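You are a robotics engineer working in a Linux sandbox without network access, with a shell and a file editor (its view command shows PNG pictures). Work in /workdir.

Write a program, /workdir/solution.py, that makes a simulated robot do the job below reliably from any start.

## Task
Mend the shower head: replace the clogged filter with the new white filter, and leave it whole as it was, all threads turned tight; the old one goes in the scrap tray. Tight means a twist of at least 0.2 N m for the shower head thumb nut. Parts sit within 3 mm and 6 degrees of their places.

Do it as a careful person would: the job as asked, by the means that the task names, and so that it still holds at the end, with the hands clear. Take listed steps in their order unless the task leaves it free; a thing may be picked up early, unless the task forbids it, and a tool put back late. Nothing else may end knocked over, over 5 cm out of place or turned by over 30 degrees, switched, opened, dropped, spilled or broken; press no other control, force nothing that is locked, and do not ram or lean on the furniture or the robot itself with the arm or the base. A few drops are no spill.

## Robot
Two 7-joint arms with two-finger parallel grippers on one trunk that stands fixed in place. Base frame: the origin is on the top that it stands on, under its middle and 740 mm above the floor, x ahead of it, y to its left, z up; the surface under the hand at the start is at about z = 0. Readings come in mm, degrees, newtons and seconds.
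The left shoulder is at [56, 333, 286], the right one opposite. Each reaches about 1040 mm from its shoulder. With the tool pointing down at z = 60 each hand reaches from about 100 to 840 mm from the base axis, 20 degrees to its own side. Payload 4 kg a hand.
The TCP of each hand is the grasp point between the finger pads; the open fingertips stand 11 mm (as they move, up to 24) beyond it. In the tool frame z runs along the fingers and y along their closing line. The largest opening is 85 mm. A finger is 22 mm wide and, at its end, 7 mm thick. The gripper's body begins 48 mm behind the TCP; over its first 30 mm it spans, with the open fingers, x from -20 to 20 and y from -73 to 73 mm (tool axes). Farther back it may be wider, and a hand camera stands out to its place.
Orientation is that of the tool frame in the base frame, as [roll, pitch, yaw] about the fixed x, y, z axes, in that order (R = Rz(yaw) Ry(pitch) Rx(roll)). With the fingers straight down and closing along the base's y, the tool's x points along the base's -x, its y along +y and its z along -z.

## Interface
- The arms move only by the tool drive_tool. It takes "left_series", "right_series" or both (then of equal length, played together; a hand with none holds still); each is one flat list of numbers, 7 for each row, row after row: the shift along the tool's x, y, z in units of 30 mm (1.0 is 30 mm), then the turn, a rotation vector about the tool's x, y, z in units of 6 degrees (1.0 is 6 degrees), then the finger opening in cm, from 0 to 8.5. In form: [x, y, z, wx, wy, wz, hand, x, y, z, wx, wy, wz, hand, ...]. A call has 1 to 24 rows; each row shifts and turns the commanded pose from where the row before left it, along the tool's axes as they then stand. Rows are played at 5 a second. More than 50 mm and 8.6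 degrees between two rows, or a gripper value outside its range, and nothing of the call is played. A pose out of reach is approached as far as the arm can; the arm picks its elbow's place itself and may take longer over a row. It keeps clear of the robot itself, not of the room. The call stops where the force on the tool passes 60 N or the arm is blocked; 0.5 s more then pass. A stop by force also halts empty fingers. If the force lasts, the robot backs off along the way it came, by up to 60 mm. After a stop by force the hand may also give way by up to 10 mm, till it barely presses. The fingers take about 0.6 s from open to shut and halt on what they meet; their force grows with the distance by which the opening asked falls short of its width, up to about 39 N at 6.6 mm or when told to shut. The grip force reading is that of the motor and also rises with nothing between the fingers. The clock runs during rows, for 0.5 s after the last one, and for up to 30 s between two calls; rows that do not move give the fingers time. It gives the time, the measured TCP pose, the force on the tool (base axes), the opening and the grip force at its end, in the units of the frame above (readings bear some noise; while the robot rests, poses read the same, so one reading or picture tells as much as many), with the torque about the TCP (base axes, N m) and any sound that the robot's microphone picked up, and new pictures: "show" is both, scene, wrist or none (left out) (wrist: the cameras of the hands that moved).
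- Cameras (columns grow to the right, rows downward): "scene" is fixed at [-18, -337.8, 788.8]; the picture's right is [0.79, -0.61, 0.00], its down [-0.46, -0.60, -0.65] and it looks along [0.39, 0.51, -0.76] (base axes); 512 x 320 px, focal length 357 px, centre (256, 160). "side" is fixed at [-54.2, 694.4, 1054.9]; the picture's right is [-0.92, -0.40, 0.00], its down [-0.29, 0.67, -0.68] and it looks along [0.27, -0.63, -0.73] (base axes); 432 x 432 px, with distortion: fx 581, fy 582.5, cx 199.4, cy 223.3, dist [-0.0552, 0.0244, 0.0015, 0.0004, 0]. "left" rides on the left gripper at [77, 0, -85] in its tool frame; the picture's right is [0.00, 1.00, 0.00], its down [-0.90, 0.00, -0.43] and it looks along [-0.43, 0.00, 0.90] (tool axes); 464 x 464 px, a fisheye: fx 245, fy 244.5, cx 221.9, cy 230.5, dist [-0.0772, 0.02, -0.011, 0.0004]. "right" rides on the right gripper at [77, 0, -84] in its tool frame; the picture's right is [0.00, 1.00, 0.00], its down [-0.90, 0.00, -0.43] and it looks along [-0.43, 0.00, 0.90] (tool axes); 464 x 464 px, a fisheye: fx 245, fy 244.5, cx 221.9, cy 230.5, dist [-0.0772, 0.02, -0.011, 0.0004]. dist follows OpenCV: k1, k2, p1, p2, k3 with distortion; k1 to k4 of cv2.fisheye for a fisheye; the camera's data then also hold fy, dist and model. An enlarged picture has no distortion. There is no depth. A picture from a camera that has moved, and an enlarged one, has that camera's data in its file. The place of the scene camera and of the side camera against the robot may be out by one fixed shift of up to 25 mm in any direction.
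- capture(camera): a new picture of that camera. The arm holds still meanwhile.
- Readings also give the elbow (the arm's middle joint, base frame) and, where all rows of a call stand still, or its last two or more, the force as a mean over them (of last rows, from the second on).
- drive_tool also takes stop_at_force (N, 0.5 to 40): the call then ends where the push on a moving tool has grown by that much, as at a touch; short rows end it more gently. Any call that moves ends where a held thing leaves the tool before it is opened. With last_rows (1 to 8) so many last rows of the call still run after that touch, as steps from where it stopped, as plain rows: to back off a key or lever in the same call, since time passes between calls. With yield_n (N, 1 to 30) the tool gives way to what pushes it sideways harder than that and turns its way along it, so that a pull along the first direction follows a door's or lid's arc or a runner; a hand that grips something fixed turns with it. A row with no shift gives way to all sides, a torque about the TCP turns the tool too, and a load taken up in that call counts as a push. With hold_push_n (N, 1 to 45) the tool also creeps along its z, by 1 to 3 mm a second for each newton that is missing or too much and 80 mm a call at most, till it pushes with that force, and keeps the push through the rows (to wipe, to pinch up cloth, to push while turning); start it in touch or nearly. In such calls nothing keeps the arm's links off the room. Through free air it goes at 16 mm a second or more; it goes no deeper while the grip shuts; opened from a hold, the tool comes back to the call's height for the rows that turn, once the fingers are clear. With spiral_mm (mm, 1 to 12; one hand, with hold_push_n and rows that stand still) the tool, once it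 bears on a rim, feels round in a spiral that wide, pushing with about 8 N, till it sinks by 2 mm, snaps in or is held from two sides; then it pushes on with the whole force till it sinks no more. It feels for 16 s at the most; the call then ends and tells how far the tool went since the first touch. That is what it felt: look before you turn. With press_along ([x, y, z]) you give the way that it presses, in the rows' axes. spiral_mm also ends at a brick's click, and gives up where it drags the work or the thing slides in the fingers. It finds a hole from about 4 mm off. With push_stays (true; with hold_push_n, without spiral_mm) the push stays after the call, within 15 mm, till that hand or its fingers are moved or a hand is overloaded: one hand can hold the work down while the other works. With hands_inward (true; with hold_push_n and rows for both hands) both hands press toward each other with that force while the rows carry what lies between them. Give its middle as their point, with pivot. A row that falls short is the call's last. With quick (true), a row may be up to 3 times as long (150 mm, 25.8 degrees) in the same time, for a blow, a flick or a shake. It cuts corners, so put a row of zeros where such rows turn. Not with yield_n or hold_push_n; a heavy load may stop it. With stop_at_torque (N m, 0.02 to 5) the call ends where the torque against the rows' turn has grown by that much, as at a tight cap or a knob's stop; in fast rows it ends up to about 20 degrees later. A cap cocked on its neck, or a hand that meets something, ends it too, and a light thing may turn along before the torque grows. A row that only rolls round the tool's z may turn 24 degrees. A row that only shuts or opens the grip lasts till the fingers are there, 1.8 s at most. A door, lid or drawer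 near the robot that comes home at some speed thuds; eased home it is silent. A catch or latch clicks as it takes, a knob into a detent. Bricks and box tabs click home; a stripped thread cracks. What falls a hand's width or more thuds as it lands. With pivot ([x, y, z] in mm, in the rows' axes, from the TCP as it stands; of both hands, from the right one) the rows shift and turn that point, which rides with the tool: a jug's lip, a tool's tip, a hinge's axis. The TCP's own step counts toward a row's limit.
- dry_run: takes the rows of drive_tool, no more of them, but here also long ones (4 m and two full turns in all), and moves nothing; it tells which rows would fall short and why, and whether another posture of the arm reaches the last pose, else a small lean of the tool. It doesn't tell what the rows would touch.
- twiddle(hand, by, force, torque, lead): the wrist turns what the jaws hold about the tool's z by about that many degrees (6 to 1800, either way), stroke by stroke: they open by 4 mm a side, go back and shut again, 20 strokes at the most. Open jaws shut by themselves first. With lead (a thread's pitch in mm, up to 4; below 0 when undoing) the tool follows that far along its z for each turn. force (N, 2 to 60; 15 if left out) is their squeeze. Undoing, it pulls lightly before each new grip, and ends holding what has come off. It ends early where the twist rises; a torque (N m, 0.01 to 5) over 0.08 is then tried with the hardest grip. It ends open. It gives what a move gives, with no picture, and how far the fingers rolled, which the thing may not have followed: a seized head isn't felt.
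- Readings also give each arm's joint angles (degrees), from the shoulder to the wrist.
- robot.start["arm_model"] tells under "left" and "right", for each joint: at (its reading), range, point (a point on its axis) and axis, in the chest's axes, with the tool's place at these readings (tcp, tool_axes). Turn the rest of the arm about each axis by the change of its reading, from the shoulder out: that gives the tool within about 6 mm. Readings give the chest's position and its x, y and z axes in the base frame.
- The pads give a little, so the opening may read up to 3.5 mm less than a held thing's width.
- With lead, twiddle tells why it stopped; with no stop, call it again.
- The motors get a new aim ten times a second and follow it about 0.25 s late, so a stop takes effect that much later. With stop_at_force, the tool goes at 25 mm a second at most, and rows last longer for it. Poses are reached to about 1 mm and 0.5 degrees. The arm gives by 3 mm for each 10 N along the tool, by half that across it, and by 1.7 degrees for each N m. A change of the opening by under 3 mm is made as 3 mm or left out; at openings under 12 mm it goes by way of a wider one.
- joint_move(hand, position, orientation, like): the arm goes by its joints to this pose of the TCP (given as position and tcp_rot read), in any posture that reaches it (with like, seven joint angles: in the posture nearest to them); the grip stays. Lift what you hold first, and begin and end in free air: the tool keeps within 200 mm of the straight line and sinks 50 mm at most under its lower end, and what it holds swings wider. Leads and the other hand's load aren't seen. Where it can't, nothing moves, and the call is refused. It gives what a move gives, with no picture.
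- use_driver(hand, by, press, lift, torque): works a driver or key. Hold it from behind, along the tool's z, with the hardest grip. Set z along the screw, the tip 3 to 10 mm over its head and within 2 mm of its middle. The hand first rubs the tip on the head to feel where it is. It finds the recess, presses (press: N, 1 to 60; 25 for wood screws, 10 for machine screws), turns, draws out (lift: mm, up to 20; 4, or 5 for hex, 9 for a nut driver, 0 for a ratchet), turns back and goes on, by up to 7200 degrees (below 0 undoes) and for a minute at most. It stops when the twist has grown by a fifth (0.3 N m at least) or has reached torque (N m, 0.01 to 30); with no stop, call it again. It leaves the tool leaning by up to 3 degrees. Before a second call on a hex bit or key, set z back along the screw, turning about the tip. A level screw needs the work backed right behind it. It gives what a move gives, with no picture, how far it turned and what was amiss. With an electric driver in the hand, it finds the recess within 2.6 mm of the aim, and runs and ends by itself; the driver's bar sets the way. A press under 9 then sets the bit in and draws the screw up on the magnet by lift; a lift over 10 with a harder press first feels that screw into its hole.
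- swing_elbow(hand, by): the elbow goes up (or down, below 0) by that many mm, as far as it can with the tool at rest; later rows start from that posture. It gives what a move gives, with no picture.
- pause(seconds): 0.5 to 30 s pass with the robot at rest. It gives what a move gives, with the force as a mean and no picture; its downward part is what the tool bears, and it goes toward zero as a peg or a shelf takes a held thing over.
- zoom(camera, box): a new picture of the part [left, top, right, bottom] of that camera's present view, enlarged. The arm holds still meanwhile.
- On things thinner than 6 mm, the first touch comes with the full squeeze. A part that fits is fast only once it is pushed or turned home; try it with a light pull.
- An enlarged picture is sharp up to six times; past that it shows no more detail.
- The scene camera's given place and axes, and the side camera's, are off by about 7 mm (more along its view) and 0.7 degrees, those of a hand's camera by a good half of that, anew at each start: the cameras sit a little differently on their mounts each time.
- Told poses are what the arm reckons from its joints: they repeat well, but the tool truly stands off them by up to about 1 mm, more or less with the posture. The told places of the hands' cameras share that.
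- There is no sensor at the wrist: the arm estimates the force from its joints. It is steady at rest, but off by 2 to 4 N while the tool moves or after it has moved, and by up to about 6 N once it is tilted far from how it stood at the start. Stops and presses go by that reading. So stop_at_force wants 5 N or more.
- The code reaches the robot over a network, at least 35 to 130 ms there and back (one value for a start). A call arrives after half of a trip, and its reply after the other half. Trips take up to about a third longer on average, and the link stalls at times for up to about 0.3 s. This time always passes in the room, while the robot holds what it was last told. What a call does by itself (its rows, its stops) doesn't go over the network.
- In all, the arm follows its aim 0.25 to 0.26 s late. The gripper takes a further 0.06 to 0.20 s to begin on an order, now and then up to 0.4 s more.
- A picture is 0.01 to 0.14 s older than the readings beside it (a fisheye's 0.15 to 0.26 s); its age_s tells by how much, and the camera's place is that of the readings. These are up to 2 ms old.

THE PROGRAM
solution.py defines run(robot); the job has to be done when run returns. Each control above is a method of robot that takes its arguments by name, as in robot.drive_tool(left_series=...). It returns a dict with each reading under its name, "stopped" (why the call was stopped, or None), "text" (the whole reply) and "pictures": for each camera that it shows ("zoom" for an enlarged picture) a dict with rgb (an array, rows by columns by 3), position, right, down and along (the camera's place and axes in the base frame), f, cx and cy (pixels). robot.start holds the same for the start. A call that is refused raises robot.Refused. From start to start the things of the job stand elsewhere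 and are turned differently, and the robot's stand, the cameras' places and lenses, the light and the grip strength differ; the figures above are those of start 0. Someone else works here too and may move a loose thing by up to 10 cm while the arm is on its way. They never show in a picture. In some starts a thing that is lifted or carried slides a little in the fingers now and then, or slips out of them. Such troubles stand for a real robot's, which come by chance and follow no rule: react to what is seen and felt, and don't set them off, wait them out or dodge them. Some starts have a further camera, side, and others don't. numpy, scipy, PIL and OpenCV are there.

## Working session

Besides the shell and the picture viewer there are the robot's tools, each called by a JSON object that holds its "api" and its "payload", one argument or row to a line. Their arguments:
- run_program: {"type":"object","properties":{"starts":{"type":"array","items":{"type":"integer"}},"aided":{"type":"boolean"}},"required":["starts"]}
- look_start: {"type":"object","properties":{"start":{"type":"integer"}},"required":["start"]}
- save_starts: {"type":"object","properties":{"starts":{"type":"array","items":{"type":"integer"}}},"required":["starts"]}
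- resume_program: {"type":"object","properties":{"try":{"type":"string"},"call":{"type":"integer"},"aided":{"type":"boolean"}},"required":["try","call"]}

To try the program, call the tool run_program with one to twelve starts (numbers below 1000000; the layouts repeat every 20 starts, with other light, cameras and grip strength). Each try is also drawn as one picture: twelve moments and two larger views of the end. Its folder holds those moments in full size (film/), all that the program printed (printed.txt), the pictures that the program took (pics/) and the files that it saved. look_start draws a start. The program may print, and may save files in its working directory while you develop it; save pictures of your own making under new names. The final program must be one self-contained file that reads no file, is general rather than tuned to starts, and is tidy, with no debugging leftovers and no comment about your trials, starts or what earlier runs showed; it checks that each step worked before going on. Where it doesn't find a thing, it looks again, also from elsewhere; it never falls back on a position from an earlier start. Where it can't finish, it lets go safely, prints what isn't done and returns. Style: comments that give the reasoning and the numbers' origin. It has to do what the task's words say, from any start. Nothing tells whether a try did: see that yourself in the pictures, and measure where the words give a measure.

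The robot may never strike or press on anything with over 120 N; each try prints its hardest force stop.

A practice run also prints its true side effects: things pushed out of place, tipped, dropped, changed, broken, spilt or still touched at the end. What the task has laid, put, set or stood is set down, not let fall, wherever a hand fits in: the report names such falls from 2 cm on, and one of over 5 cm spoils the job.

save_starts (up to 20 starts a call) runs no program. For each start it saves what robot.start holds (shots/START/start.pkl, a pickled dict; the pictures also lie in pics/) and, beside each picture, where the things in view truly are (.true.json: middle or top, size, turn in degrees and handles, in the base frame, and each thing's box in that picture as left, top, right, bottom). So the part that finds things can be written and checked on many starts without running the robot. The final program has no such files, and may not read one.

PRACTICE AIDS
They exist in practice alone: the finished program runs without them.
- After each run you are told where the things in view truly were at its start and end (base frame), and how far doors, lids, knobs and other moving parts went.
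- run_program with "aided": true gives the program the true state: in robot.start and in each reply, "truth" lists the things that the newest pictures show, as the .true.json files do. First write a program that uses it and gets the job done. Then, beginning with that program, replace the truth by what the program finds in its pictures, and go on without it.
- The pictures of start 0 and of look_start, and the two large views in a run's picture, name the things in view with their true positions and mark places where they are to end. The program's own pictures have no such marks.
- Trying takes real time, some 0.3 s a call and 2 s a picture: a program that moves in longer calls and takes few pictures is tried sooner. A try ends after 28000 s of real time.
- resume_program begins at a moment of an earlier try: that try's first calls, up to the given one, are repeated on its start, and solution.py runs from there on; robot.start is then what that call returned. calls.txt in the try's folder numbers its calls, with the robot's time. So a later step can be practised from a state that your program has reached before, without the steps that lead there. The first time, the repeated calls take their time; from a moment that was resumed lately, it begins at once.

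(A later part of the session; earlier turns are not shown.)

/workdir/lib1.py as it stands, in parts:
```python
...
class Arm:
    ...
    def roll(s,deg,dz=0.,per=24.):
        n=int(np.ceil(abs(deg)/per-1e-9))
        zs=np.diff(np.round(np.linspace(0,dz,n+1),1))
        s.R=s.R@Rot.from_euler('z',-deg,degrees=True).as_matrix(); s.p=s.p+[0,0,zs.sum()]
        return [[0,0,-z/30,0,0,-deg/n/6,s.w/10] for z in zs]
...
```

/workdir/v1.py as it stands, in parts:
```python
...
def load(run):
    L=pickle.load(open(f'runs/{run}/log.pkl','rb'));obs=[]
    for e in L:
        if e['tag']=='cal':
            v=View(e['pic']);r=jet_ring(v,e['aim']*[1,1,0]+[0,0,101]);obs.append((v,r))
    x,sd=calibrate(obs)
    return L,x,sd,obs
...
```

View /workdir/pics/a.png

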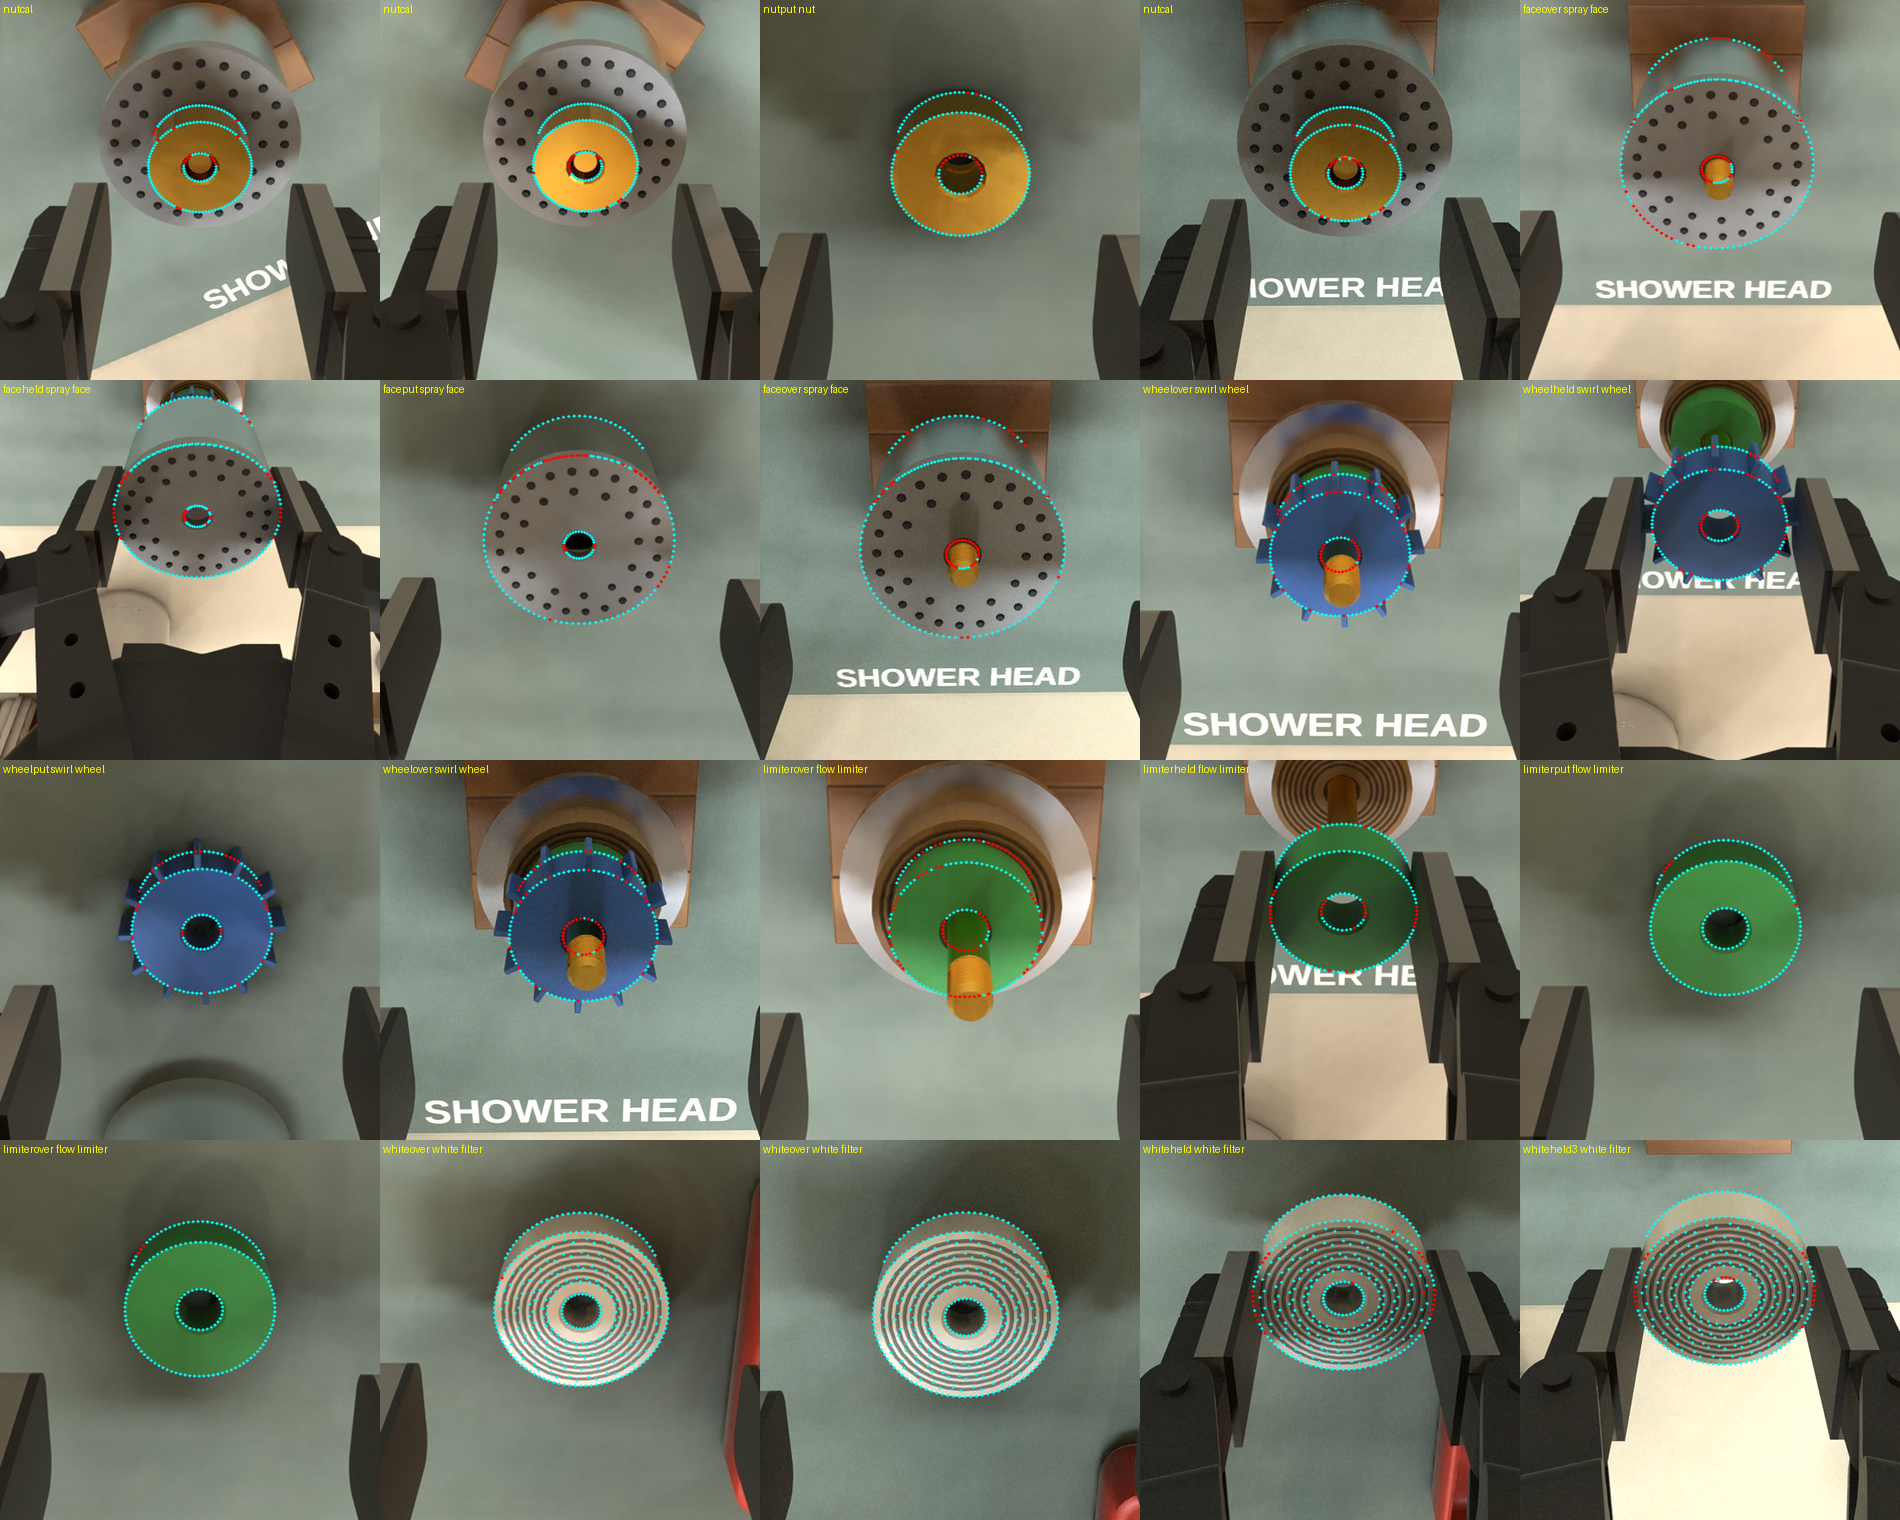

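```bash
cd /workdir && cat > a_vision.py <<'EOF'
"""Mend the shower head: swap its clogged filter for the new white one.

The head stands in a holder with its stud upright. On the stud sit, from below,
the filter, the flow limiter, the swirl wheel, the spray face and the thumb nut.
The left hand takes them off, lays the old filter in the scrap tray, builds the
stack up again on the new filter and tightens the nut. Every place comes from
the hand cameras; the constants are only the sizes and colours of the things.

Units: mm, degrees, N and N m, in the base frame.
"""
import itertools
from collections import namedtuple

import cv2
import numpy as np
from scipy.optimize import least_squares
from scipy.spatial.transform import Rotation

# ------------------------------------------------------------------ the things
# Sizes and heights are measured on the parts with the calibrated hand camera.
MAT_SIZE, MAT_TOP = np.array([330.0, 780.0]), 9.0
TRAY_SIZE, TRAY_FLOOR, TRAY_RIM = np.array([85.0, 100.0]), 13.0, 31.0
STUD_TOP = 112.0
THREAD_START = 109.0   # the nut's foot when it rests loose on the stud's lead-in
PITCH = 1.25           # M8, right-handed
JET_RADIUS, JETS = 23.4, 24   # the outer ring of holes in the spray face

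# A rim is an edge that the camera can see on a round part: its radius, its level
# from the top face, which stretch of it shows, how many points stand for it, and
# whether it is lighter (1) or darker (-1) outside; 0 is any change of colour.
Rim = namedtuple("Rim", "radius level shows points sign", defaults=("all", 64, 0))
# seat is the height of the part's foot in the whole head. mouth is how far under
# the top face its bore begins. tint is (log R/G, log B/G) less that of the mat,
# which cancels the colour cast of light and camera.
Part = namedtuple("Part", "name width height seat mouth tint rims")

BORE = Rim(4.55, -0.75, points=24)
FILTER_RIMS = [Rim(20.1, 0), Rim(20.1, -12, "near"), BORE] + [
    Rim(radius + 3.213 * k, 0, "all", 24, sign)   # every second groove's two edges
    for k in range(4) for radius, sign in ((8.03, -1), (8.9, 1))]
OLD = Part("clogged filter", 40, 12, 61, 12, (0.37, -0.30), FILTER_RIMS)
NEW = Part("white filter", 40, 12, 61, 12, (0.17, -0.07), FILTER_RIMS)
LIMITER = Part("flow limiter", 30, 11, 73, 11, (-0.36, -0.47),
               [Rim(15.05, 0), Rim(15.05, -11, "near"), BORE])
WHEEL = Part("swirl wheel", 40, 11, 84, 11, (-0.14, 0.38),
             [Rim(16.55, 0), Rim(16.5, -11.3, "near"), BORE])
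FACE = Part("spray face", 56, 40, 61, 4, (0.16, -0.03),
            [Rim(28.1, 0, points=96), Rim(28.1, -3.5, "near"), Rim(28.1, -40.3, "near"), BORE])
NUT = Part("thumb nut", 27, 14, 101, 14, (0.44, -0.95),
           [Rim(13.33, 0), Rim(13.33, -10.1, "near"), Rim(4.3, -0.6, points=12)])
TIP_RIMS = [Rim(2.9, 0, points=16), Rim(4.0, -1.1, "far", 32)] + [
    Rim(4.0, level, "flanks") for level in range(-2, -10, -1)]
PLATE_RIMS = [Rim(28.1, 0, points=96)]
PLATE_TOP = 61.0
PARTS = (OLD, NEW, LIMITER, WHEEL, FACE, NUT)


def seated_top(part):
    return part.seat + part.height


# ---------------------------------------------------------------------- vision
def rotation(vector):
    return Rotation.from_rotvec(vector, degrees=True).as_matrix()


def circle(radius, angles, z=0.0):
    return np.stack([radius * np.cos(angles), radius * np.sin(angles), z + 0 * angles], -1)


def plane(centre, half, step):
    """A level grid of points round centre, indexed [x, y]."""
    x, y = (np.arange(-(h // step), h // step + 1) * step for h in np.broadcast_to(half, 2))
    x, y = np.meshgrid(x, y, indexing="ij")
    return np.stack([x, y, 0 * x], -1) + centre


def lookup(image, pixels):
    pixels = pixels.astype(np.float32)
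    return cv2.remap(image, pixels[..., 0], pixels[..., 1], cv2.INTER_LINEAR,
                     borderMode=cv2.BORDER_REPLICATE)


def blur(image, sigma):
    return cv2.GaussianBlur(image, (0, 0), sigma)


class Camera:
    """A camera as it was told, moved by mount: a shift and a turn in its own axes."""

    def __init__(self, told, mount):
        self.told = told
        axes = np.stack([told["right"], told["down"], told["along"]], 1)
        self.eye = told["position"] + axes @ mount[:3]
        self.axes = axes @ rotation(mount[3:])

    def project(self, points):
        told, d = self.told, (np.asarray(points, float) - self.eye) @ self.axes
        if told.get("model") == "fisheye":
            off = np.hypot(d[..., 0], d[..., 1]) + 1e-9
            angle = np.arctan2(off, d[..., 2])
            gain = angle * np.polyval([*told["dist"][::-1], 1], angle ** 2) / off
        else:
            gain = 1 / d[..., 2]
        return np.stack([told["cx"] + told["f"] * d[..., 0] * gain,
                         told["cy"] + told.get("fy", told["f"]) * d[..., 1] * gain], -1)

    def scale(self, point):
        """Pixels per mm at that point."""
        return self.told["f"] / np.linalg.norm(point - self.eye)

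    def at_height(self, point, z):
        """The point at height z that the camera sees in the same direction."""
        return self.eye + (point - self.eye) * (z - self.eye[2]) / (point[2] - self.eye[2])


class View(Camera):
    """A picture as log brightness and two log colour ratios, which shade hardly changes."""

    def __init__(self, picture, mount):
        super().__init__(picture, mount)
        r, g, b = np.moveaxis(np.log(picture["rgb"].astype(np.float32) + 8), -1, 0)
        self.image = np.stack([(r + g + b) / 3, r - g, b - g], -1)

    def sample(self, points):
        return lookup(self.image, self.project(points))

    def covers(self, points):
        """Which points lie in the frame and in the lens's image circle (62 degrees)."""
        pixels, d = self.project(points), points - self.eye
        inside = (pixels > 2) & (pixels < np.array(self.image.shape[1::-1]) - 3)
        return inside.all(-1) & (d @ self.axes[:, 2] > 0.47 * np.linalg.norm(d, axis=-1))


def find_mat(views):
    """The mat's middle, from where its less red colour begins and ends, or None."""
    step, (half_x, half_y) = 5, (MAT_SIZE / 10).astype(int)
    points = plane([400, 100, MAT_TOP], (400, 800), step)   # all that the arms can reach
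    score = 0
    for view in views:
        colour = view.sample(points)
        cool = blur(colour[..., 2] / 2 - colour[..., 1], 1)
        seen = cv2.erode(view.covers(points).astype(np.uint8), np.ones((7, 7), np.uint8))
        gx, gy = (np.clip(g, -0.05, 0.05) * seen for g in np.gradient(cool))
        gx, gy = cv2.blur(gx, (2 * half_y, 1)), cv2.blur(gy, (1, 2 * half_x))
        score = score + (np.roll(gx, half_x, 0) - np.roll(gx, -half_x, 0)
                         + np.roll(gy, half_y, 1) - np.roll(gy, -half_y, 1))
    # A border seen in full adds 0.05, so this asks for about two of them.
    return points.reshape(-1, 3)[score.argmax()] if score.max() > 0.09 else None


def find_tray(view, near, reach, mat_tint):
    """The red tray's middle and the bearing of its short side, or None."""
    points = plane([near[0], near[1], TRAY_RIM], reach, 2)
    tint = view.sample(points)[..., 1:] - mat_tint
    red = (tint[..., 0] > 0.62) & (tint[..., 1] > -0.25) & view.covers(points)
    red = cv2.morphologyEx(red.astype(np.uint8), cv2.MORPH_CLOSE, np.ones((3, 3), np.uint8))
    outlines = cv2.findContours(red, cv2.RETR_EXTERNAL, cv2.CHAIN_APPROX_SIMPLE)[0]
    for outline in sorted(outlines, key=cv2.contourArea, reverse=True)[:2]:
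        corners = points[outline[:, 0, 1], outline[:, 0, 0], :2].astype(np.float32)
        middle, size, bearing = cv2.minAreaRect(corners)
        if np.all(abs(np.sort(size) - TRAY_SIZE) < 14):   # seen aslant, a wall adds to it
            return np.array(middle), bearing + (90 if size[0] > size[1] else 0)
    return None


def likely_places(view, part, middle, reach, mat_tint):
    """The six blobs at middle's height whose size and colour fit the part best."""
    step = 2
    points = plane(middle, reach, step)
    colour = view.sample(points)
    distance = np.linalg.norm(plane([0, 0, 0], part.width / 2 + 12, step), axis=-1)
    bands = (5, part.rims[0].radius - 2), (part.width / 2 + 5, part.width / 2 + 12)
    masks = [((distance > low) & (distance < high)).astype(np.float32) for low, high in bands]
    top, around = (cv2.filter2D(colour, -1, mask / mask.sum()) for mask in masks)
    miss = np.linalg.norm(top[..., 1:] - mat_tint - part.tint, axis=-1)
    score = np.linalg.norm(top - around, axis=-1) * np.exp(-(miss / 0.3) ** 2)
    score *= view.covers(points) * (top[..., 0] > around[..., 0] - 0.7)   # not a black finger
    peaks = (score == cv2.dilate(score, np.ones((15, 15), np.uint8))) & (score > 0.05)
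    return points[peaks][np.argsort(-score[peaks])[:6]]


Jets = namedtuple("Jets", "view centre pixels angles")


def find_jets(view, near):
    """The ring of dark holes in the spray face, or None."""
    step = 0.2
    points = plane(near, 45, step)
    shade = blur(view.sample(points)[..., 0], 3)
    i, j = np.add(np.nonzero((shade == cv2.erode(shade, np.ones((11, 11))))[12:-12, 12:-12]), 12)
    # A hole is 2.3 mm wide, so 2.2 mm from its middle it is lighter all round.
    di, dj = np.round(circle(11, np.arange(12) * np.pi / 6).T[:2]).astype(int)
    depth = np.sort(shade[i[:, None] + di, j[:, None] + dj], 1)[:, 1] - shade[i, j]
    deepest = [k for k in np.argsort(-depth)[:50] if depth[k] > 0.1]
    if len(deepest) < JETS // 2:
        return None
    i, j = i[deepest], j[deepest]
    holes = points[i, j]
    for axis, (a, b) in enumerate(((shade[i - 1, j], shade[i + 1, j]),
                                   (shade[i, j - 1], shade[i, j + 1]))):
        holes[:, axis] += step * (a - b) / (2 * (a + b - 2 * shade[i, j]) + 1e-9)
    # Of the circles through any three holes, take the one that the most lie on.
    z = holes[:, 0] + 1j * holes[:, 1]
    a, b, c = z[np.array(list(itertools.combinations(range(len(z)), 3))).T]
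    w = (c - a) / (b - a)
    centres = a + (b - a) * (w - abs(w) ** 2) / (2j * w.imag + 1e-12)
    radii = abs(centres - a)[:, None]
    on = (abs(abs(z - centres[:, None]) - radii) < 0.5) & (abs(radii / JET_RADIUS - 1) < 0.12)
    best = on.sum(1).argmax()
    centre, on = centres[best], on[best]
    angles = np.angle(z[on] - centre)
    if on.sum() < JETS // 2 or abs(np.exp(1j * JETS * angles).mean()) < 0.7:   # evenly spaced
        return None
    return Jets(view, np.array([centre.real, centre.imag, near[2]]), view.project(holes[on]), angles)


def calibrate(sightings):
    """The camera's true mount and the head's place, so that all sightings of the jets agree.

    Returns them with the remaining error in mm.
    """
    first, spacing = sightings[0], 2 * np.pi / JETS
    phase = np.angle(np.exp(1j * JETS * first.angles).sum()) / JETS

    def errors(x):
        out = [x[:3] / 20, x[3:6] / 2]   # lean slightly toward the mount as told
        for jets in sightings:
            camera = Camera(jets.view.told, x[:6])
            angles = np.round((jets.angles - phase) / spacing) * spacing + x[8]
            holes = circle(JET_RADIUS, angles) + [x[6], x[7], seated_top(FACE)]
            out.append((camera.project(holes) - jets.pixels).ravel() / camera.scale(jets.centre))
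        return np.concatenate(out)

    found = least_squares(errors, np.r_[np.zeros(6), first.centre[:2], phase],
                          loss="soft_l1", f_scale=0.3)
    return found.x[:6], found.x[6:8], found.fun.std()


def trace(camera, rims, pose):
    """The rims' visible points on the part, their pixels, outward normals and signs."""
    to_eye = camera.eye - pose[:3]
    bearing, rows = np.arctan2(to_eye[1], to_eye[0]), []
    for k, rim in enumerate(rims):
        around = (np.arange(rim.points) + 0.38 * k) * 2 * np.pi / rim.points
        flank = np.arccos(min(1.0, rim.radius / np.hypot(*to_eye[:2])))   # the outline's edge
        off = abs((around + np.pi) % (2 * np.pi) - np.pi)
        around = {"all": around, "near": around[off < flank - 0.1], "far": around[off > flank],
                  "flanks": np.array([-flank, flank])}[rim.shows] + bearing
        outward = circle(1, around)
        along = np.cross([0, 0, 1], outward) if rim.shows != "flanks" else 0 * outward + [0, 0, 1]
        rows.append(np.c_[circle(rim.radius, around, rim.level), outward, along,
                          np.full(len(around), rim.sign)])
    points, outward, along, signs = np.split(np.concatenate(rows), [3, 6, 9], axis=1)
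    pixels = camera.project(posed(points, pose))
    normals = (camera.project(posed(points + 0.1 * along, pose)) - pixels)[:, ::-1] * [-1, 1]
    outside = camera.project(posed(points + 0.1 * outward, pose)) - pixels
    normals *= (np.sign((outside * normals).sum(1)) / np.linalg.norm(normals, axis=1))[:, None]
    return points, pixels, normals, signs[:, 0]


def posed(points, pose):
    """pose is the top face's middle and the part's tilt about x and y."""
    return points @ rotation([pose[3], pose[4], 0]).T + pose[:3]


def contrast(image, pixels, across, signs):
    step = lookup(image, pixels + across) - lookup(image, pixels - across)
    return np.where(signs == 0, np.linalg.norm(step * WEIGHTS, axis=-1),
                    np.maximum(1.7 * signs * step[..., 0], 0))


WEIGHTS = np.float32([1.2, 1.6, 1.6])


def search_rims(view, rims, guesses, reach):
    """The upright place, within reach of a guess, where the rims lie on the most contrast."""
    image, best, best_score = blur(view.image, 1.5), None, -1
    for guess in np.atleast_2d(guesses):
        _, pixels, normals, signs = trace(view, rims, np.r_[guess, 0, 0])
        places = plane(guess, reach, 2 / view.scale(guess)).reshape(-1, 3)   # 2 pixels apart
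        shifts = view.project(places) - view.project(guess)
        # The logarithm lets many faint edges outweigh a few strong ones.
        scores = np.log1p(contrast(image, pixels + shifts[:, None], 2 * normals, signs) / 0.06)
        scores = scores.mean(1)
        if scores.max() > best_score:
            best, best_score = places[scores.argmax()], scores.max()
    return best


def fit_rims(view, rims, top, firm=0.1):
    """Refine a place by pulling the rims onto the nearest edges.

    firm ties height and tilt to where they began. Returns the pose and the share
    of the rims' points that found their edge.
    """
    image, start = blur(view.image, 1.0), np.r_[top, 0, 0]
    pose, ties = start, np.array([0.1, 0.1, firm, 1.5 * firm, 1.5 * firm])
    for window in (5, 4, 3, 3):   # pixels to either side
        points, pixels, normals, signs = trace(view, rims, pose)
        offsets = np.arange(-window, window + 0.1, 0.25)
        profile = contrast(image, pixels + offsets[:, None, None] * normals, 1.2 * normals, signs)
        peak, strength = offsets[profile.argmax(0)], profile.max(0)
        found = (abs(peak) < window) & (strength > 0.05)   # the grain stays under 0.05
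        edges, weights = pixels + peak[:, None] * normals, found * np.minimum(strength / 0.15, 1)

        def misses(x):
            return ((view.project(posed(points, x)) - edges) * normals).sum(1)

        pose = least_squares(lambda x: np.r_[weights * misses(x), ties * (x - start)],
                             pose, loss="cauchy", f_scale=0.8).x
    return pose, np.mean(found & (abs(misses(pose)) < max(1.2, 0.25 * view.scale(top))))


def has_colour(view, part, pose, mat_tint):
    """Whether the top face at that pose is nearer to this part's colour than to another's."""
    angles = np.linspace(0, 2 * np.pi, 40, endpoint=False)
    rings = [circle(r, angles) for r in np.linspace(6.5, min(part.rims[0].radius, 17) - 1.5, 5)]
    tint = np.median(view.sample(posed(np.stack(rings), pose)), (0, 1))[1:] - mat_tint
    misses = [np.linalg.norm(tint - other.tint) for other in PARTS]
    # The grey face and the white filter share a tint; their rims tell them apart.
    return np.linalg.norm(tint - part.tint) < min(min(misses) + 0.07, 0.4)
EOF
cat > p3.py <<'EOF'
import pickle,json,glob,sys,time
import a_vision as V
from a_vision import *
np.set_printoptions(suppress=True,precision=2,linewidth=200)
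Z=np.zeros(6)
for i in range(20):
    S=pickle.load(open(f'shots/{i}/start.pkl','rb'))
    T={t['name']:t for t in json.load(open(glob.glob(f'/workdir/shots/{i}/**/*right*.true.json',recursive=True)[0]))if 'centre' in t} 
    vs=[View(S['pictures'][c],Z) for c in('right','left')]
    m=find_mat(vs);H=np.array(T['shower head thumb nut']['centre'])
    v=vs[0];P=plane(m,MAT_SIZE/2-20,10);mt=np.median(v.sample(P)[v.covers(P)],0)[1:]
    tr=find_tray(v,m,MAT_SIZE/2+60,mt)
    c=likely_places(v,NUT,m+[0,0,106],MAT_SIZE/2,mt);f=likely_places(v,NEW,m+[0,0,12],MAT_SIZE/2+20,mt)
    F=np.array(T['white filter']['centre'])
    print(i,'mat',m[:2]-H[:2]-[30,0],[None if (q:=find_mat([w])) is None else q[:2]-m[:2] for w in vs],mt,'tray',tr and (tr[0]-H[:2]-[-20,-280],round(tr[1])),'nut',np.linalg.norm((c-H)[:,:2],axis=1).round(),'filter',np.linalg.norm((f-F)[:,:2],axis=1).round())
EOF
python p3.py
```

```text
Traceback (most recent call last):
  File "/workdir/p3.py", line 10, in <module>
    m=find_mat(vs);H=np.array(T['shower head thumb nut']['centre'])
                              ~^^^^^^^^^^^^^^^^^^^^^^^^^
KeyError: 'shower head thumb nut'
```

```bash
cd /workdir && ls -la && cat a_vision.py
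```

```text
total 136
drwxr-xr-x  6 agent agent  4096 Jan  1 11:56 .
drwxr-xr-x 22 root  root   4096 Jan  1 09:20 ..
-rw-r--r--  1 agent agent 15907 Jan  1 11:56 a_vision.py
-rw-r--r--  1 agent agent  2016 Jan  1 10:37 c1.py
-rw-r--r--  1 agent agent  3192 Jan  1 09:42 lib0.py
-rw-r--r--  1 agent agent  3960 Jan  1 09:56 lib1.py
-rw-r--r--  1 agent agent   762 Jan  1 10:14 lm.py
-rw-r--r--  1 agent agent   541 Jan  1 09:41 mont.py
-rw-r--r--  1 agent agent   686 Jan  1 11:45 p0.py
-rw-r--r--  1 agent agent  1671 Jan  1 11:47 p1.py
-rw-r--r--  1 agent agent  3263 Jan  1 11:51 p2.py
-rw-r--r--  1 agent agent  1019 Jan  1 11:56 p3.py
drwxr-xr-x  2 agent agent  4096 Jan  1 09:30 pics
drwxr-xr-x 17 agent agent  4096 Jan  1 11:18 runs
drwxr-xr-x 22 agent agent  4096 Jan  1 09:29 shots
-rw-r--r--  1 agent agent  7005 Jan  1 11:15 solution.py
drwxr-xr-x  3 agent agent  4096 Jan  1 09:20 start0
-rw-r--r--  1 agent agent  1197 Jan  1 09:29 t1.py
-rw-r--r--  1 agent agent  1039 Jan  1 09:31 t2.py
-rw-r--r--  1 agent agent  1015 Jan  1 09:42 t3.py
-rw-r--r--  1 agent agent  1748 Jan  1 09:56 t4.py
-rw-r--r--  1 agent agent  5336 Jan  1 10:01 t5.py
-rw-r--r--  1 agent agent   837 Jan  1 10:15 t6.py
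-rw-r--r--  1 agent agent  1696 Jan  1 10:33 t7.py
-rw-r--r--  1 agent agent  3045 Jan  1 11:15 t8.py
-rw-r--r--  1 agent agent  1989 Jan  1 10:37 v0.py
-rw-r--r--  1 agent agent  3612 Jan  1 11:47 v1.py
-rw-r--r--  1 agent agent  4837 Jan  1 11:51 v2.py
"""Mend the shower head: swap its clogged filter for the new white one.

The head stands in a holder with its stud upright. On the stud sit, from below,
the filter, the flow limiter, the swirl wheel, the spray face and the thumb nut.
The left hand takes them off, lays the old filter in the scrap tray, builds the
stack up again on the new filter and tightens the nut. Every place comes from
the hand cameras; the constants are only the sizes and colours of the things.

Units: mm, degrees, N and N m, in the base frame.
"""
import itertools
from collections import namedtuple

import cv2
import numpy as np
from scipy.optimize import least_squares
from scipy.spatial.transform import Rotation

# ------------------------------------------------------------------ the things
# Sizes and heights are measured on the parts with the calibrated hand camera.
MAT_SIZE, MAT_TOP = np.array([330.0, 780.0]), 9.0
TRAY_SIZE, TRAY_FLOOR, TRAY_RIM = np.array([85.0, 100.0]), 13.0, 31.0
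STUD_TOP = 112.0
THREAD_START = 109.0   # the nut's foot when it rests loose on the stud's lead-in
PITCH = 1.25           # M8, right-handed
JET_RADIUS, JETS = 23.4, 24   # the outer ring of holes in the spray face

# A rim is an edge that the camera can see on a round part: its radius, its level
# from the top face, which stretch of it shows, how many points stand for it, and
# whether it is lighter (1) or darker (-1) outside; 0 is any change of colour.
Rim = namedtuple("Rim", "radius level shows points sign", defaults=("all", 64, 0))
# seat is the height of the part's foot in the whole head. mouth is how far under
# the top face its bore begins. tint is (log R/G, log B/G) less that of the mat,
# which cancels the colour cast of light and camera.
Part = namedtuple("Part", "name width height seat mouth tint rims")

BORE = Rim(4.55, -0.75, points=24)
FILTER_RIMS = [Rim(20.1, 0), Rim(20.1, -12, "near"), BORE] + [
    Rim(radius + 3.213 * k, 0, "all", 24, sign)   # every second groove's two edges
    for k in range(4) for radius, sign in ((8.03, -1), (8.9, 1))]
OLD = Part("clogged filter", 40, 12, 61, 12, (0.37, -0.30), FILTER_RIMS)
NEW = Part("white filter", 40, 12, 61, 12, (0.17, -0.07), FILTER_RIMS)
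LIMITER = Part("flow limiter", 30, 11, 73, 11, (-0.36, -0.47),
               [Rim(15.05, 0), Rim(15.05, -11, "near"), BORE])
WHEEL = Part("swirl wheel", 40, 11, 84, 11, (-0.14, 0.38),
             [Rim(16.55, 0), Rim(16.5, -11.3, "near"), BORE])
FACE = Part("spray face", 56, 40, 61, 4, (0.16, -0.03),
            [Rim(28.1, 0, points=96), Rim(28.1, -3.5, "near"), Rim(28.1, -40.3, "near"), BORE])
NUT = Part("thumb nut", 27, 14, 101, 14, (0.44, -0.95),
           [Rim(13.33, 0), Rim(13.33, -10.1, "near"), Rim(4.3, -0.6, points=12)])
TIP_RIMS = [Rim(2.9, 0, points=16), Rim(4.0, -1.1, "far", 32)] + [
    Rim(4.0, level, "flanks") for level in range(-2, -10, -1)]
PLATE_RIMS = [Rim(28.1, 0, points=96)]
PLATE_TOP = 61.0
PARTS = (OLD, NEW, LIMITER, WHEEL, FACE, NUT)


def seated_top(part):
    return part.seat + part.height


# ---------------------------------------------------------------------- vision
def rotation(vector):
    return Rotation.from_rotvec(vector, degrees=True).as_matrix()


def circle(radius, angles, z=0.0):
    return np.stack([radius * np.cos(angles), radius * np.sin(angles), z + 0 * angles], -1)


def plane(centre, half, step):
    """A level grid of points round centre, indexed [x, y]."""
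    x, y = (np.arange(-(h // step), h // step + 1) * step for h in np.broadcast_to(half, 2))
    x, y = np.meshgrid(x, y, indexing="ij")
    return np.stack([x, y, 0 * x], -1) + centre


def lookup(image, pixels):
    pixels = pixels.astype(np.float32)
    return cv2.remap(image, pixels[..., 0], pixels[..., 1], cv2.INTER_LINEAR,
                     borderMode=cv2.BORDER_REPLICATE)


def blur(image, sigma):
    return cv2.GaussianBlur(image, (0, 0), sigma)


class Camera:
    """A camera as it was told, moved by mount: a shift and a turn in its own axes."""

    def __init__(self, told, mount):
        self.told = told
        axes = np.stack([told["right"], told["down"], told["along"]], 1)
        self.eye = told["position"] + axes @ mount[:3]
        self.axes = axes @ rotation(mount[3:])

    def project(self, points):
        told, d = self.told, (np.asarray(points, float) - self.eye) @ self.axes
        if told.get("model") == "fisheye":
            off = np.hypot(d[..., 0], d[..., 1]) + 1e-9
            angle = np.arctan2(off, d[..., 2])
            gain = angle * np.polyval([*told["dist"][::-1], 1], angle ** 2) / off
        else:
            gain = 1 / d[..., 2]
        return np.stack([told["cx"] + told["f"] * d[..., 0] * gain,
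                         told["cy"] + told.get("fy", told["f"]) * d[..., 1] * gain], -1)

    def scale(self, point):
        """Pixels per mm at that point."""
        return self.told["f"] / np.linalg.norm(point - self.eye)

    def at_height(self, point, z):
        """The point at height z that the camera sees in the same direction."""
        return self.eye + (point - self.eye) * (z - self.eye[2]) / (point[2] - self.eye[2])


class View(Camera):
    """A picture as log brightness and two log colour ratios, which shade hardly changes."""

    def __init__(self, picture, mount):
        super().__init__(picture, mount)
        r, g, b = np.moveaxis(np.log(picture["rgb"].astype(np.float32) + 8), -1, 0)
        self.image = np.stack([(r + g + b) / 3, r - g, b - g], -1)

    def sample(self, points):
        return lookup(self.image, self.project(points))

    def covers(self, points):
        """Which points lie in the frame and in the lens's image circle (62 degrees)."""
        pixels, d = self.project(points), points - self.eye
        inside = (pixels > 2) & (pixels < np.array(self.image.shape[1::-1]) - 3)
        return inside.all(-1) & (d @ self.axes[:, 2] > 0.47 * np.linalg.norm(d, axis=-1))


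def find_mat(views):
    """The mat's middle, from where its less red colour begins and ends, or None."""
    step, (half_x, half_y) = 5, (MAT_SIZE / 10).astype(int)
    points = plane([400, 100, MAT_TOP], (400, 800), step)   # all that the arms can reach
    score = 0
    for view in views:
        colour = view.sample(points)
        cool = blur(colour[..., 2] / 2 - colour[..., 1], 1)
        seen = cv2.erode(view.covers(points).astype(np.uint8), np.ones((7, 7), np.uint8))
        gx, gy = (np.clip(g, -0.05, 0.05) * seen for g in np.gradient(cool))
        gx, gy = cv2.blur(gx, (2 * half_y, 1)), cv2.blur(gy, (1, 2 * half_x))
        score = score + (np.roll(gx, half_x, 0) - np.roll(gx, -half_x, 0)
                         + np.roll(gy, half_y, 1) - np.roll(gy, -half_y, 1))
    # A border seen in full adds 0.05, so this asks for about two of them.
    return points.reshape(-1, 3)[score.argmax()] if score.max() > 0.09 else None


def find_tray(view, near, reach, mat_tint):
    """The red tray's middle and the bearing of its short side, or None."""
    points = plane([near[0], near[1], TRAY_RIM], reach, 2)
    tint = view.sample(points)[..., 1:] - mat_tint
    red = (tint[..., 0] > 0.62) & (tint[..., 1] > -0.25) & view.covers(points)
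    red = cv2.morphologyEx(red.astype(np.uint8), cv2.MORPH_CLOSE, np.ones((3, 3), np.uint8))
    outlines = cv2.findContours(red, cv2.RETR_EXTERNAL, cv2.CHAIN_APPROX_SIMPLE)[0]
    for outline in sorted(outlines, key=cv2.contourArea, reverse=True)[:2]:
        corners = points[outline[:, 0, 1], outline[:, 0, 0], :2].astype(np.float32)
        middle, size, bearing = cv2.minAreaRect(corners)
        if np.all(abs(np.sort(size) - TRAY_SIZE) < 14):   # seen aslant, a wall adds to it
            return np.array(middle), bearing + (90 if size[0] > size[1] else 0)
    return None


def likely_places(view, part, middle, reach, mat_tint):
    """The six blobs at middle's height whose size and colour fit the part best."""
    step = 2
    points = plane(middle, reach, step)
    colour = view.sample(points)
    distance = np.linalg.norm(plane([0, 0, 0], part.width / 2 + 12, step), axis=-1)
    bands = (5, part.rims[0].radius - 2), (part.width / 2 + 5, part.width / 2 + 12)
    masks = [((distance > low) & (distance < high)).astype(np.float32) for low, high in bands]
    top, around = (cv2.filter2D(colour, -1, mask / mask.sum()) for mask in masks)
    miss = np.linalg.norm(top[..., 1:] - mat_tint - part.tint, axis=-1)
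    score = np.linalg.norm(top - around, axis=-1) * np.exp(-(miss / 0.3) ** 2)
    score *= view.covers(points) * (top[..., 0] > around[..., 0] - 0.7)   # not a black finger
    peaks = (score == cv2.dilate(score, np.ones((15, 15), np.uint8))) & (score > 0.05)
    return points[peaks][np.argsort(-score[peaks])[:6]]


Jets = namedtuple("Jets", "view centre pixels angles")


def find_jets(view, near):
    """The ring of dark holes in the spray face, or None."""
    step = 0.2
    points = plane(near, 45, step)
    shade = blur(view.sample(points)[..., 0], 3)
    i, j = np.add(np.nonzero((shade == cv2.erode(shade, np.ones((11, 11))))[12:-12, 12:-12]), 12)
    # A hole is 2.3 mm wide, so 2.2 mm from its middle it is lighter all round.
    di, dj = np.round(circle(11, np.arange(12) * np.pi / 6).T[:2]).astype(int)
    depth = np.sort(shade[i[:, None] + di, j[:, None] + dj], 1)[:, 1] - shade[i, j]
    deepest = [k for k in np.argsort(-depth)[:50] if depth[k] > 0.1]
    if len(deepest) < JETS // 2:
        return None
    i, j = i[deepest], j[deepest]
    holes = points[i, j]
    for axis, (a, b) in enumerate(((shade[i - 1, j], shade[i + 1, j]),
                                   (shade[i, j - 1], shade[i, j + 1]))):
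        holes[:, axis] += step * (a - b) / (2 * (a + b - 2 * shade[i, j]) + 1e-9)
    # Of the circles through any three holes, take the one that the most lie on.
    z = holes[:, 0] + 1j * holes[:, 1]
    a, b, c = z[np.array(list(itertools.combinations(range(len(z)), 3))).T]
    w = (c - a) / (b - a)
    centres = a + (b - a) * (w - abs(w) ** 2) / (2j * w.imag + 1e-12)
    radii = abs(centres - a)[:, None]
    on = (abs(abs(z - centres[:, None]) - radii) < 0.5) & (abs(radii / JET_RADIUS - 1) < 0.12)
    best = on.sum(1).argmax()
    centre, on = centres[best], on[best]
    angles = np.angle(z[on] - centre)
    if on.sum() < JETS // 2 or abs(np.exp(1j * JETS * angles).mean()) < 0.7:   # evenly spaced
        return None
    return Jets(view, np.array([centre.real, centre.imag, near[2]]), view.project(holes[on]), angles)


def calibrate(sightings):
    """The camera's true mount and the head's place, so that all sightings of the jets agree.

    Returns them with the remaining error in mm.
    """
    first, spacing = sightings[0], 2 * np.pi / JETS
    phase = np.angle(np.exp(1j * JETS * first.angles).sum()) / JETS

    def errors(x):
        out = [x[:3] / 20, x[3:6] / 2]   # lean slightly toward the mount as told
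        for jets in sightings:
            camera = Camera(jets.view.told, x[:6])
            angles = np.round((jets.angles - phase) / spacing) * spacing + x[8]
            holes = circle(JET_RADIUS, angles) + [x[6], x[7], seated_top(FACE)]
            out.append((camera.project(holes) - jets.pixels).ravel() / camera.scale(jets.centre))
        return np.concatenate(out)

    found = least_squares(errors, np.r_[np.zeros(6), first.centre[:2], phase],
                          loss="soft_l1", f_scale=0.3)
    return found.x[:6], found.x[6:8], found.fun.std()


def trace(camera, rims, pose):
    """The rims' visible points on the part, their pixels, outward normals and signs."""
    to_eye = camera.eye - pose[:3]
    bearing, rows = np.arctan2(to_eye[1], to_eye[0]), []
    for k, rim in enumerate(rims):
        around = (np.arange(rim.points) + 0.38 * k) * 2 * np.pi / rim.points
        flank = np.arccos(min(1.0, rim.radius / np.hypot(*to_eye[:2])))   # the outline's edge
        off = abs((around + np.pi) % (2 * np.pi) - np.pi)
        around = {"all": around, "near": around[off < flank - 0.1], "far": around[off > flank],
                  "flanks": np.array([-flank, flank])}[rim.shows] + bearing
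        outward = circle(1, around)
        along = np.cross([0, 0, 1], outward) if rim.shows != "flanks" else 0 * outward + [0, 0, 1]
        rows.append(np.c_[circle(rim.radius, around, rim.level), outward, along,
                          np.full(len(around), rim.sign)])
    points, outward, along, signs = np.split(np.concatenate(rows), [3, 6, 9], axis=1)
    pixels = camera.project(posed(points, pose))
    normals = (camera.project(posed(points + 0.1 * along, pose)) - pixels)[:, ::-1] * [-1, 1]
    outside = camera.project(posed(points + 0.1 * outward, pose)) - pixels
    normals *= (np.sign((outside * normals).sum(1)) / np.linalg.norm(normals, axis=1))[:, None]
    return points, pixels, normals, signs[:, 0]


def posed(points, pose):
    """pose is the top face's middle and the part's tilt about x and y."""
    return points @ rotation([pose[3], pose[4], 0]).T + pose[:3]


def contrast(image, pixels, across, signs):
    step = lookup(image, pixels + across) - lookup(image, pixels - across)
    return np.where(signs == 0, np.linalg.norm(step * WEIGHTS, axis=-1),
                    np.maximum(1.7 * signs * step[..., 0], 0))


WEIGHTS = np.float32([1.2, 1.6, 1.6])


def search_rims(view, rims, guesses, reach):
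    """The upright place, within reach of a guess, where the rims lie on the most contrast."""
    image, best, best_score = blur(view.image, 1.5), None, -1
    for guess in np.atleast_2d(guesses):
        _, pixels, normals, signs = trace(view, rims, np.r_[guess, 0, 0])
        places = plane(guess, reach, 2 / view.scale(guess)).reshape(-1, 3)   # 2 pixels apart
        shifts = view.project(places) - view.project(guess)
        # The logarithm lets many faint edges outweigh a few strong ones.
        scores = np.log1p(contrast(image, pixels + shifts[:, None], 2 * normals, signs) / 0.06)
        scores = scores.mean(1)
        if scores.max() > best_score:
            best, best_score = places[scores.argmax()], scores.max()
    return best


def fit_rims(view, rims, top, firm=0.1):
    """Refine a place by pulling the rims onto the nearest edges.

    firm ties height and tilt to where they began. Returns the pose and the share
    of the rims' points that found their edge.
    """
    image, start = blur(view.image, 1.0), np.r_[top, 0, 0]
    pose, ties = start, np.array([0.1, 0.1, firm, 1.5 * firm, 1.5 * firm])
    for window in (5, 4, 3, 3):   # pixels to either side
        points, pixels, normals, signs = trace(view, rims, pose)
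        offsets = np.arange(-window, window + 0.1, 0.25)
        profile = contrast(image, pixels + offsets[:, None, None] * normals, 1.2 * normals, signs)
        peak, strength = offsets[profile.argmax(0)], profile.max(0)
        found = (abs(peak) < window) & (strength > 0.05)   # the grain stays under 0.05
        edges, weights = pixels + peak[:, None] * normals, found * np.minimum(strength / 0.15, 1)

        def misses(x):
            return ((view.project(posed(points, x)) - edges) * normals).sum(1)

        pose = least_squares(lambda x: np.r_[weights * misses(x), ties * (x - start)],
                             pose, loss="cauchy", f_scale=0.8).x
    return pose, np.mean(found & (abs(misses(pose)) < max(1.2, 0.25 * view.scale(top))))


def has_colour(view, part, pose, mat_tint):
    """Whether the top face at that pose is nearer to this part's colour than to another's."""
    angles = np.linspace(0, 2 * np.pi, 40, endpoint=False)
    rings = [circle(r, angles) for r in np.linspace(6.5, min(part.rims[0].radius, 17) - 1.5, 5)]
    tint = np.median(view.sample(posed(np.stack(rings), pose)), (0, 1))[1:] - mat_tint
    misses = [np.linalg.norm(tint - other.tint) for other in PARTS]
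    # The grey face and the white filter share a tint; their rims tell them apart.
    return np.linalg.norm(tint - part.tint) < min(min(misses) + 0.07, 0.4)
```

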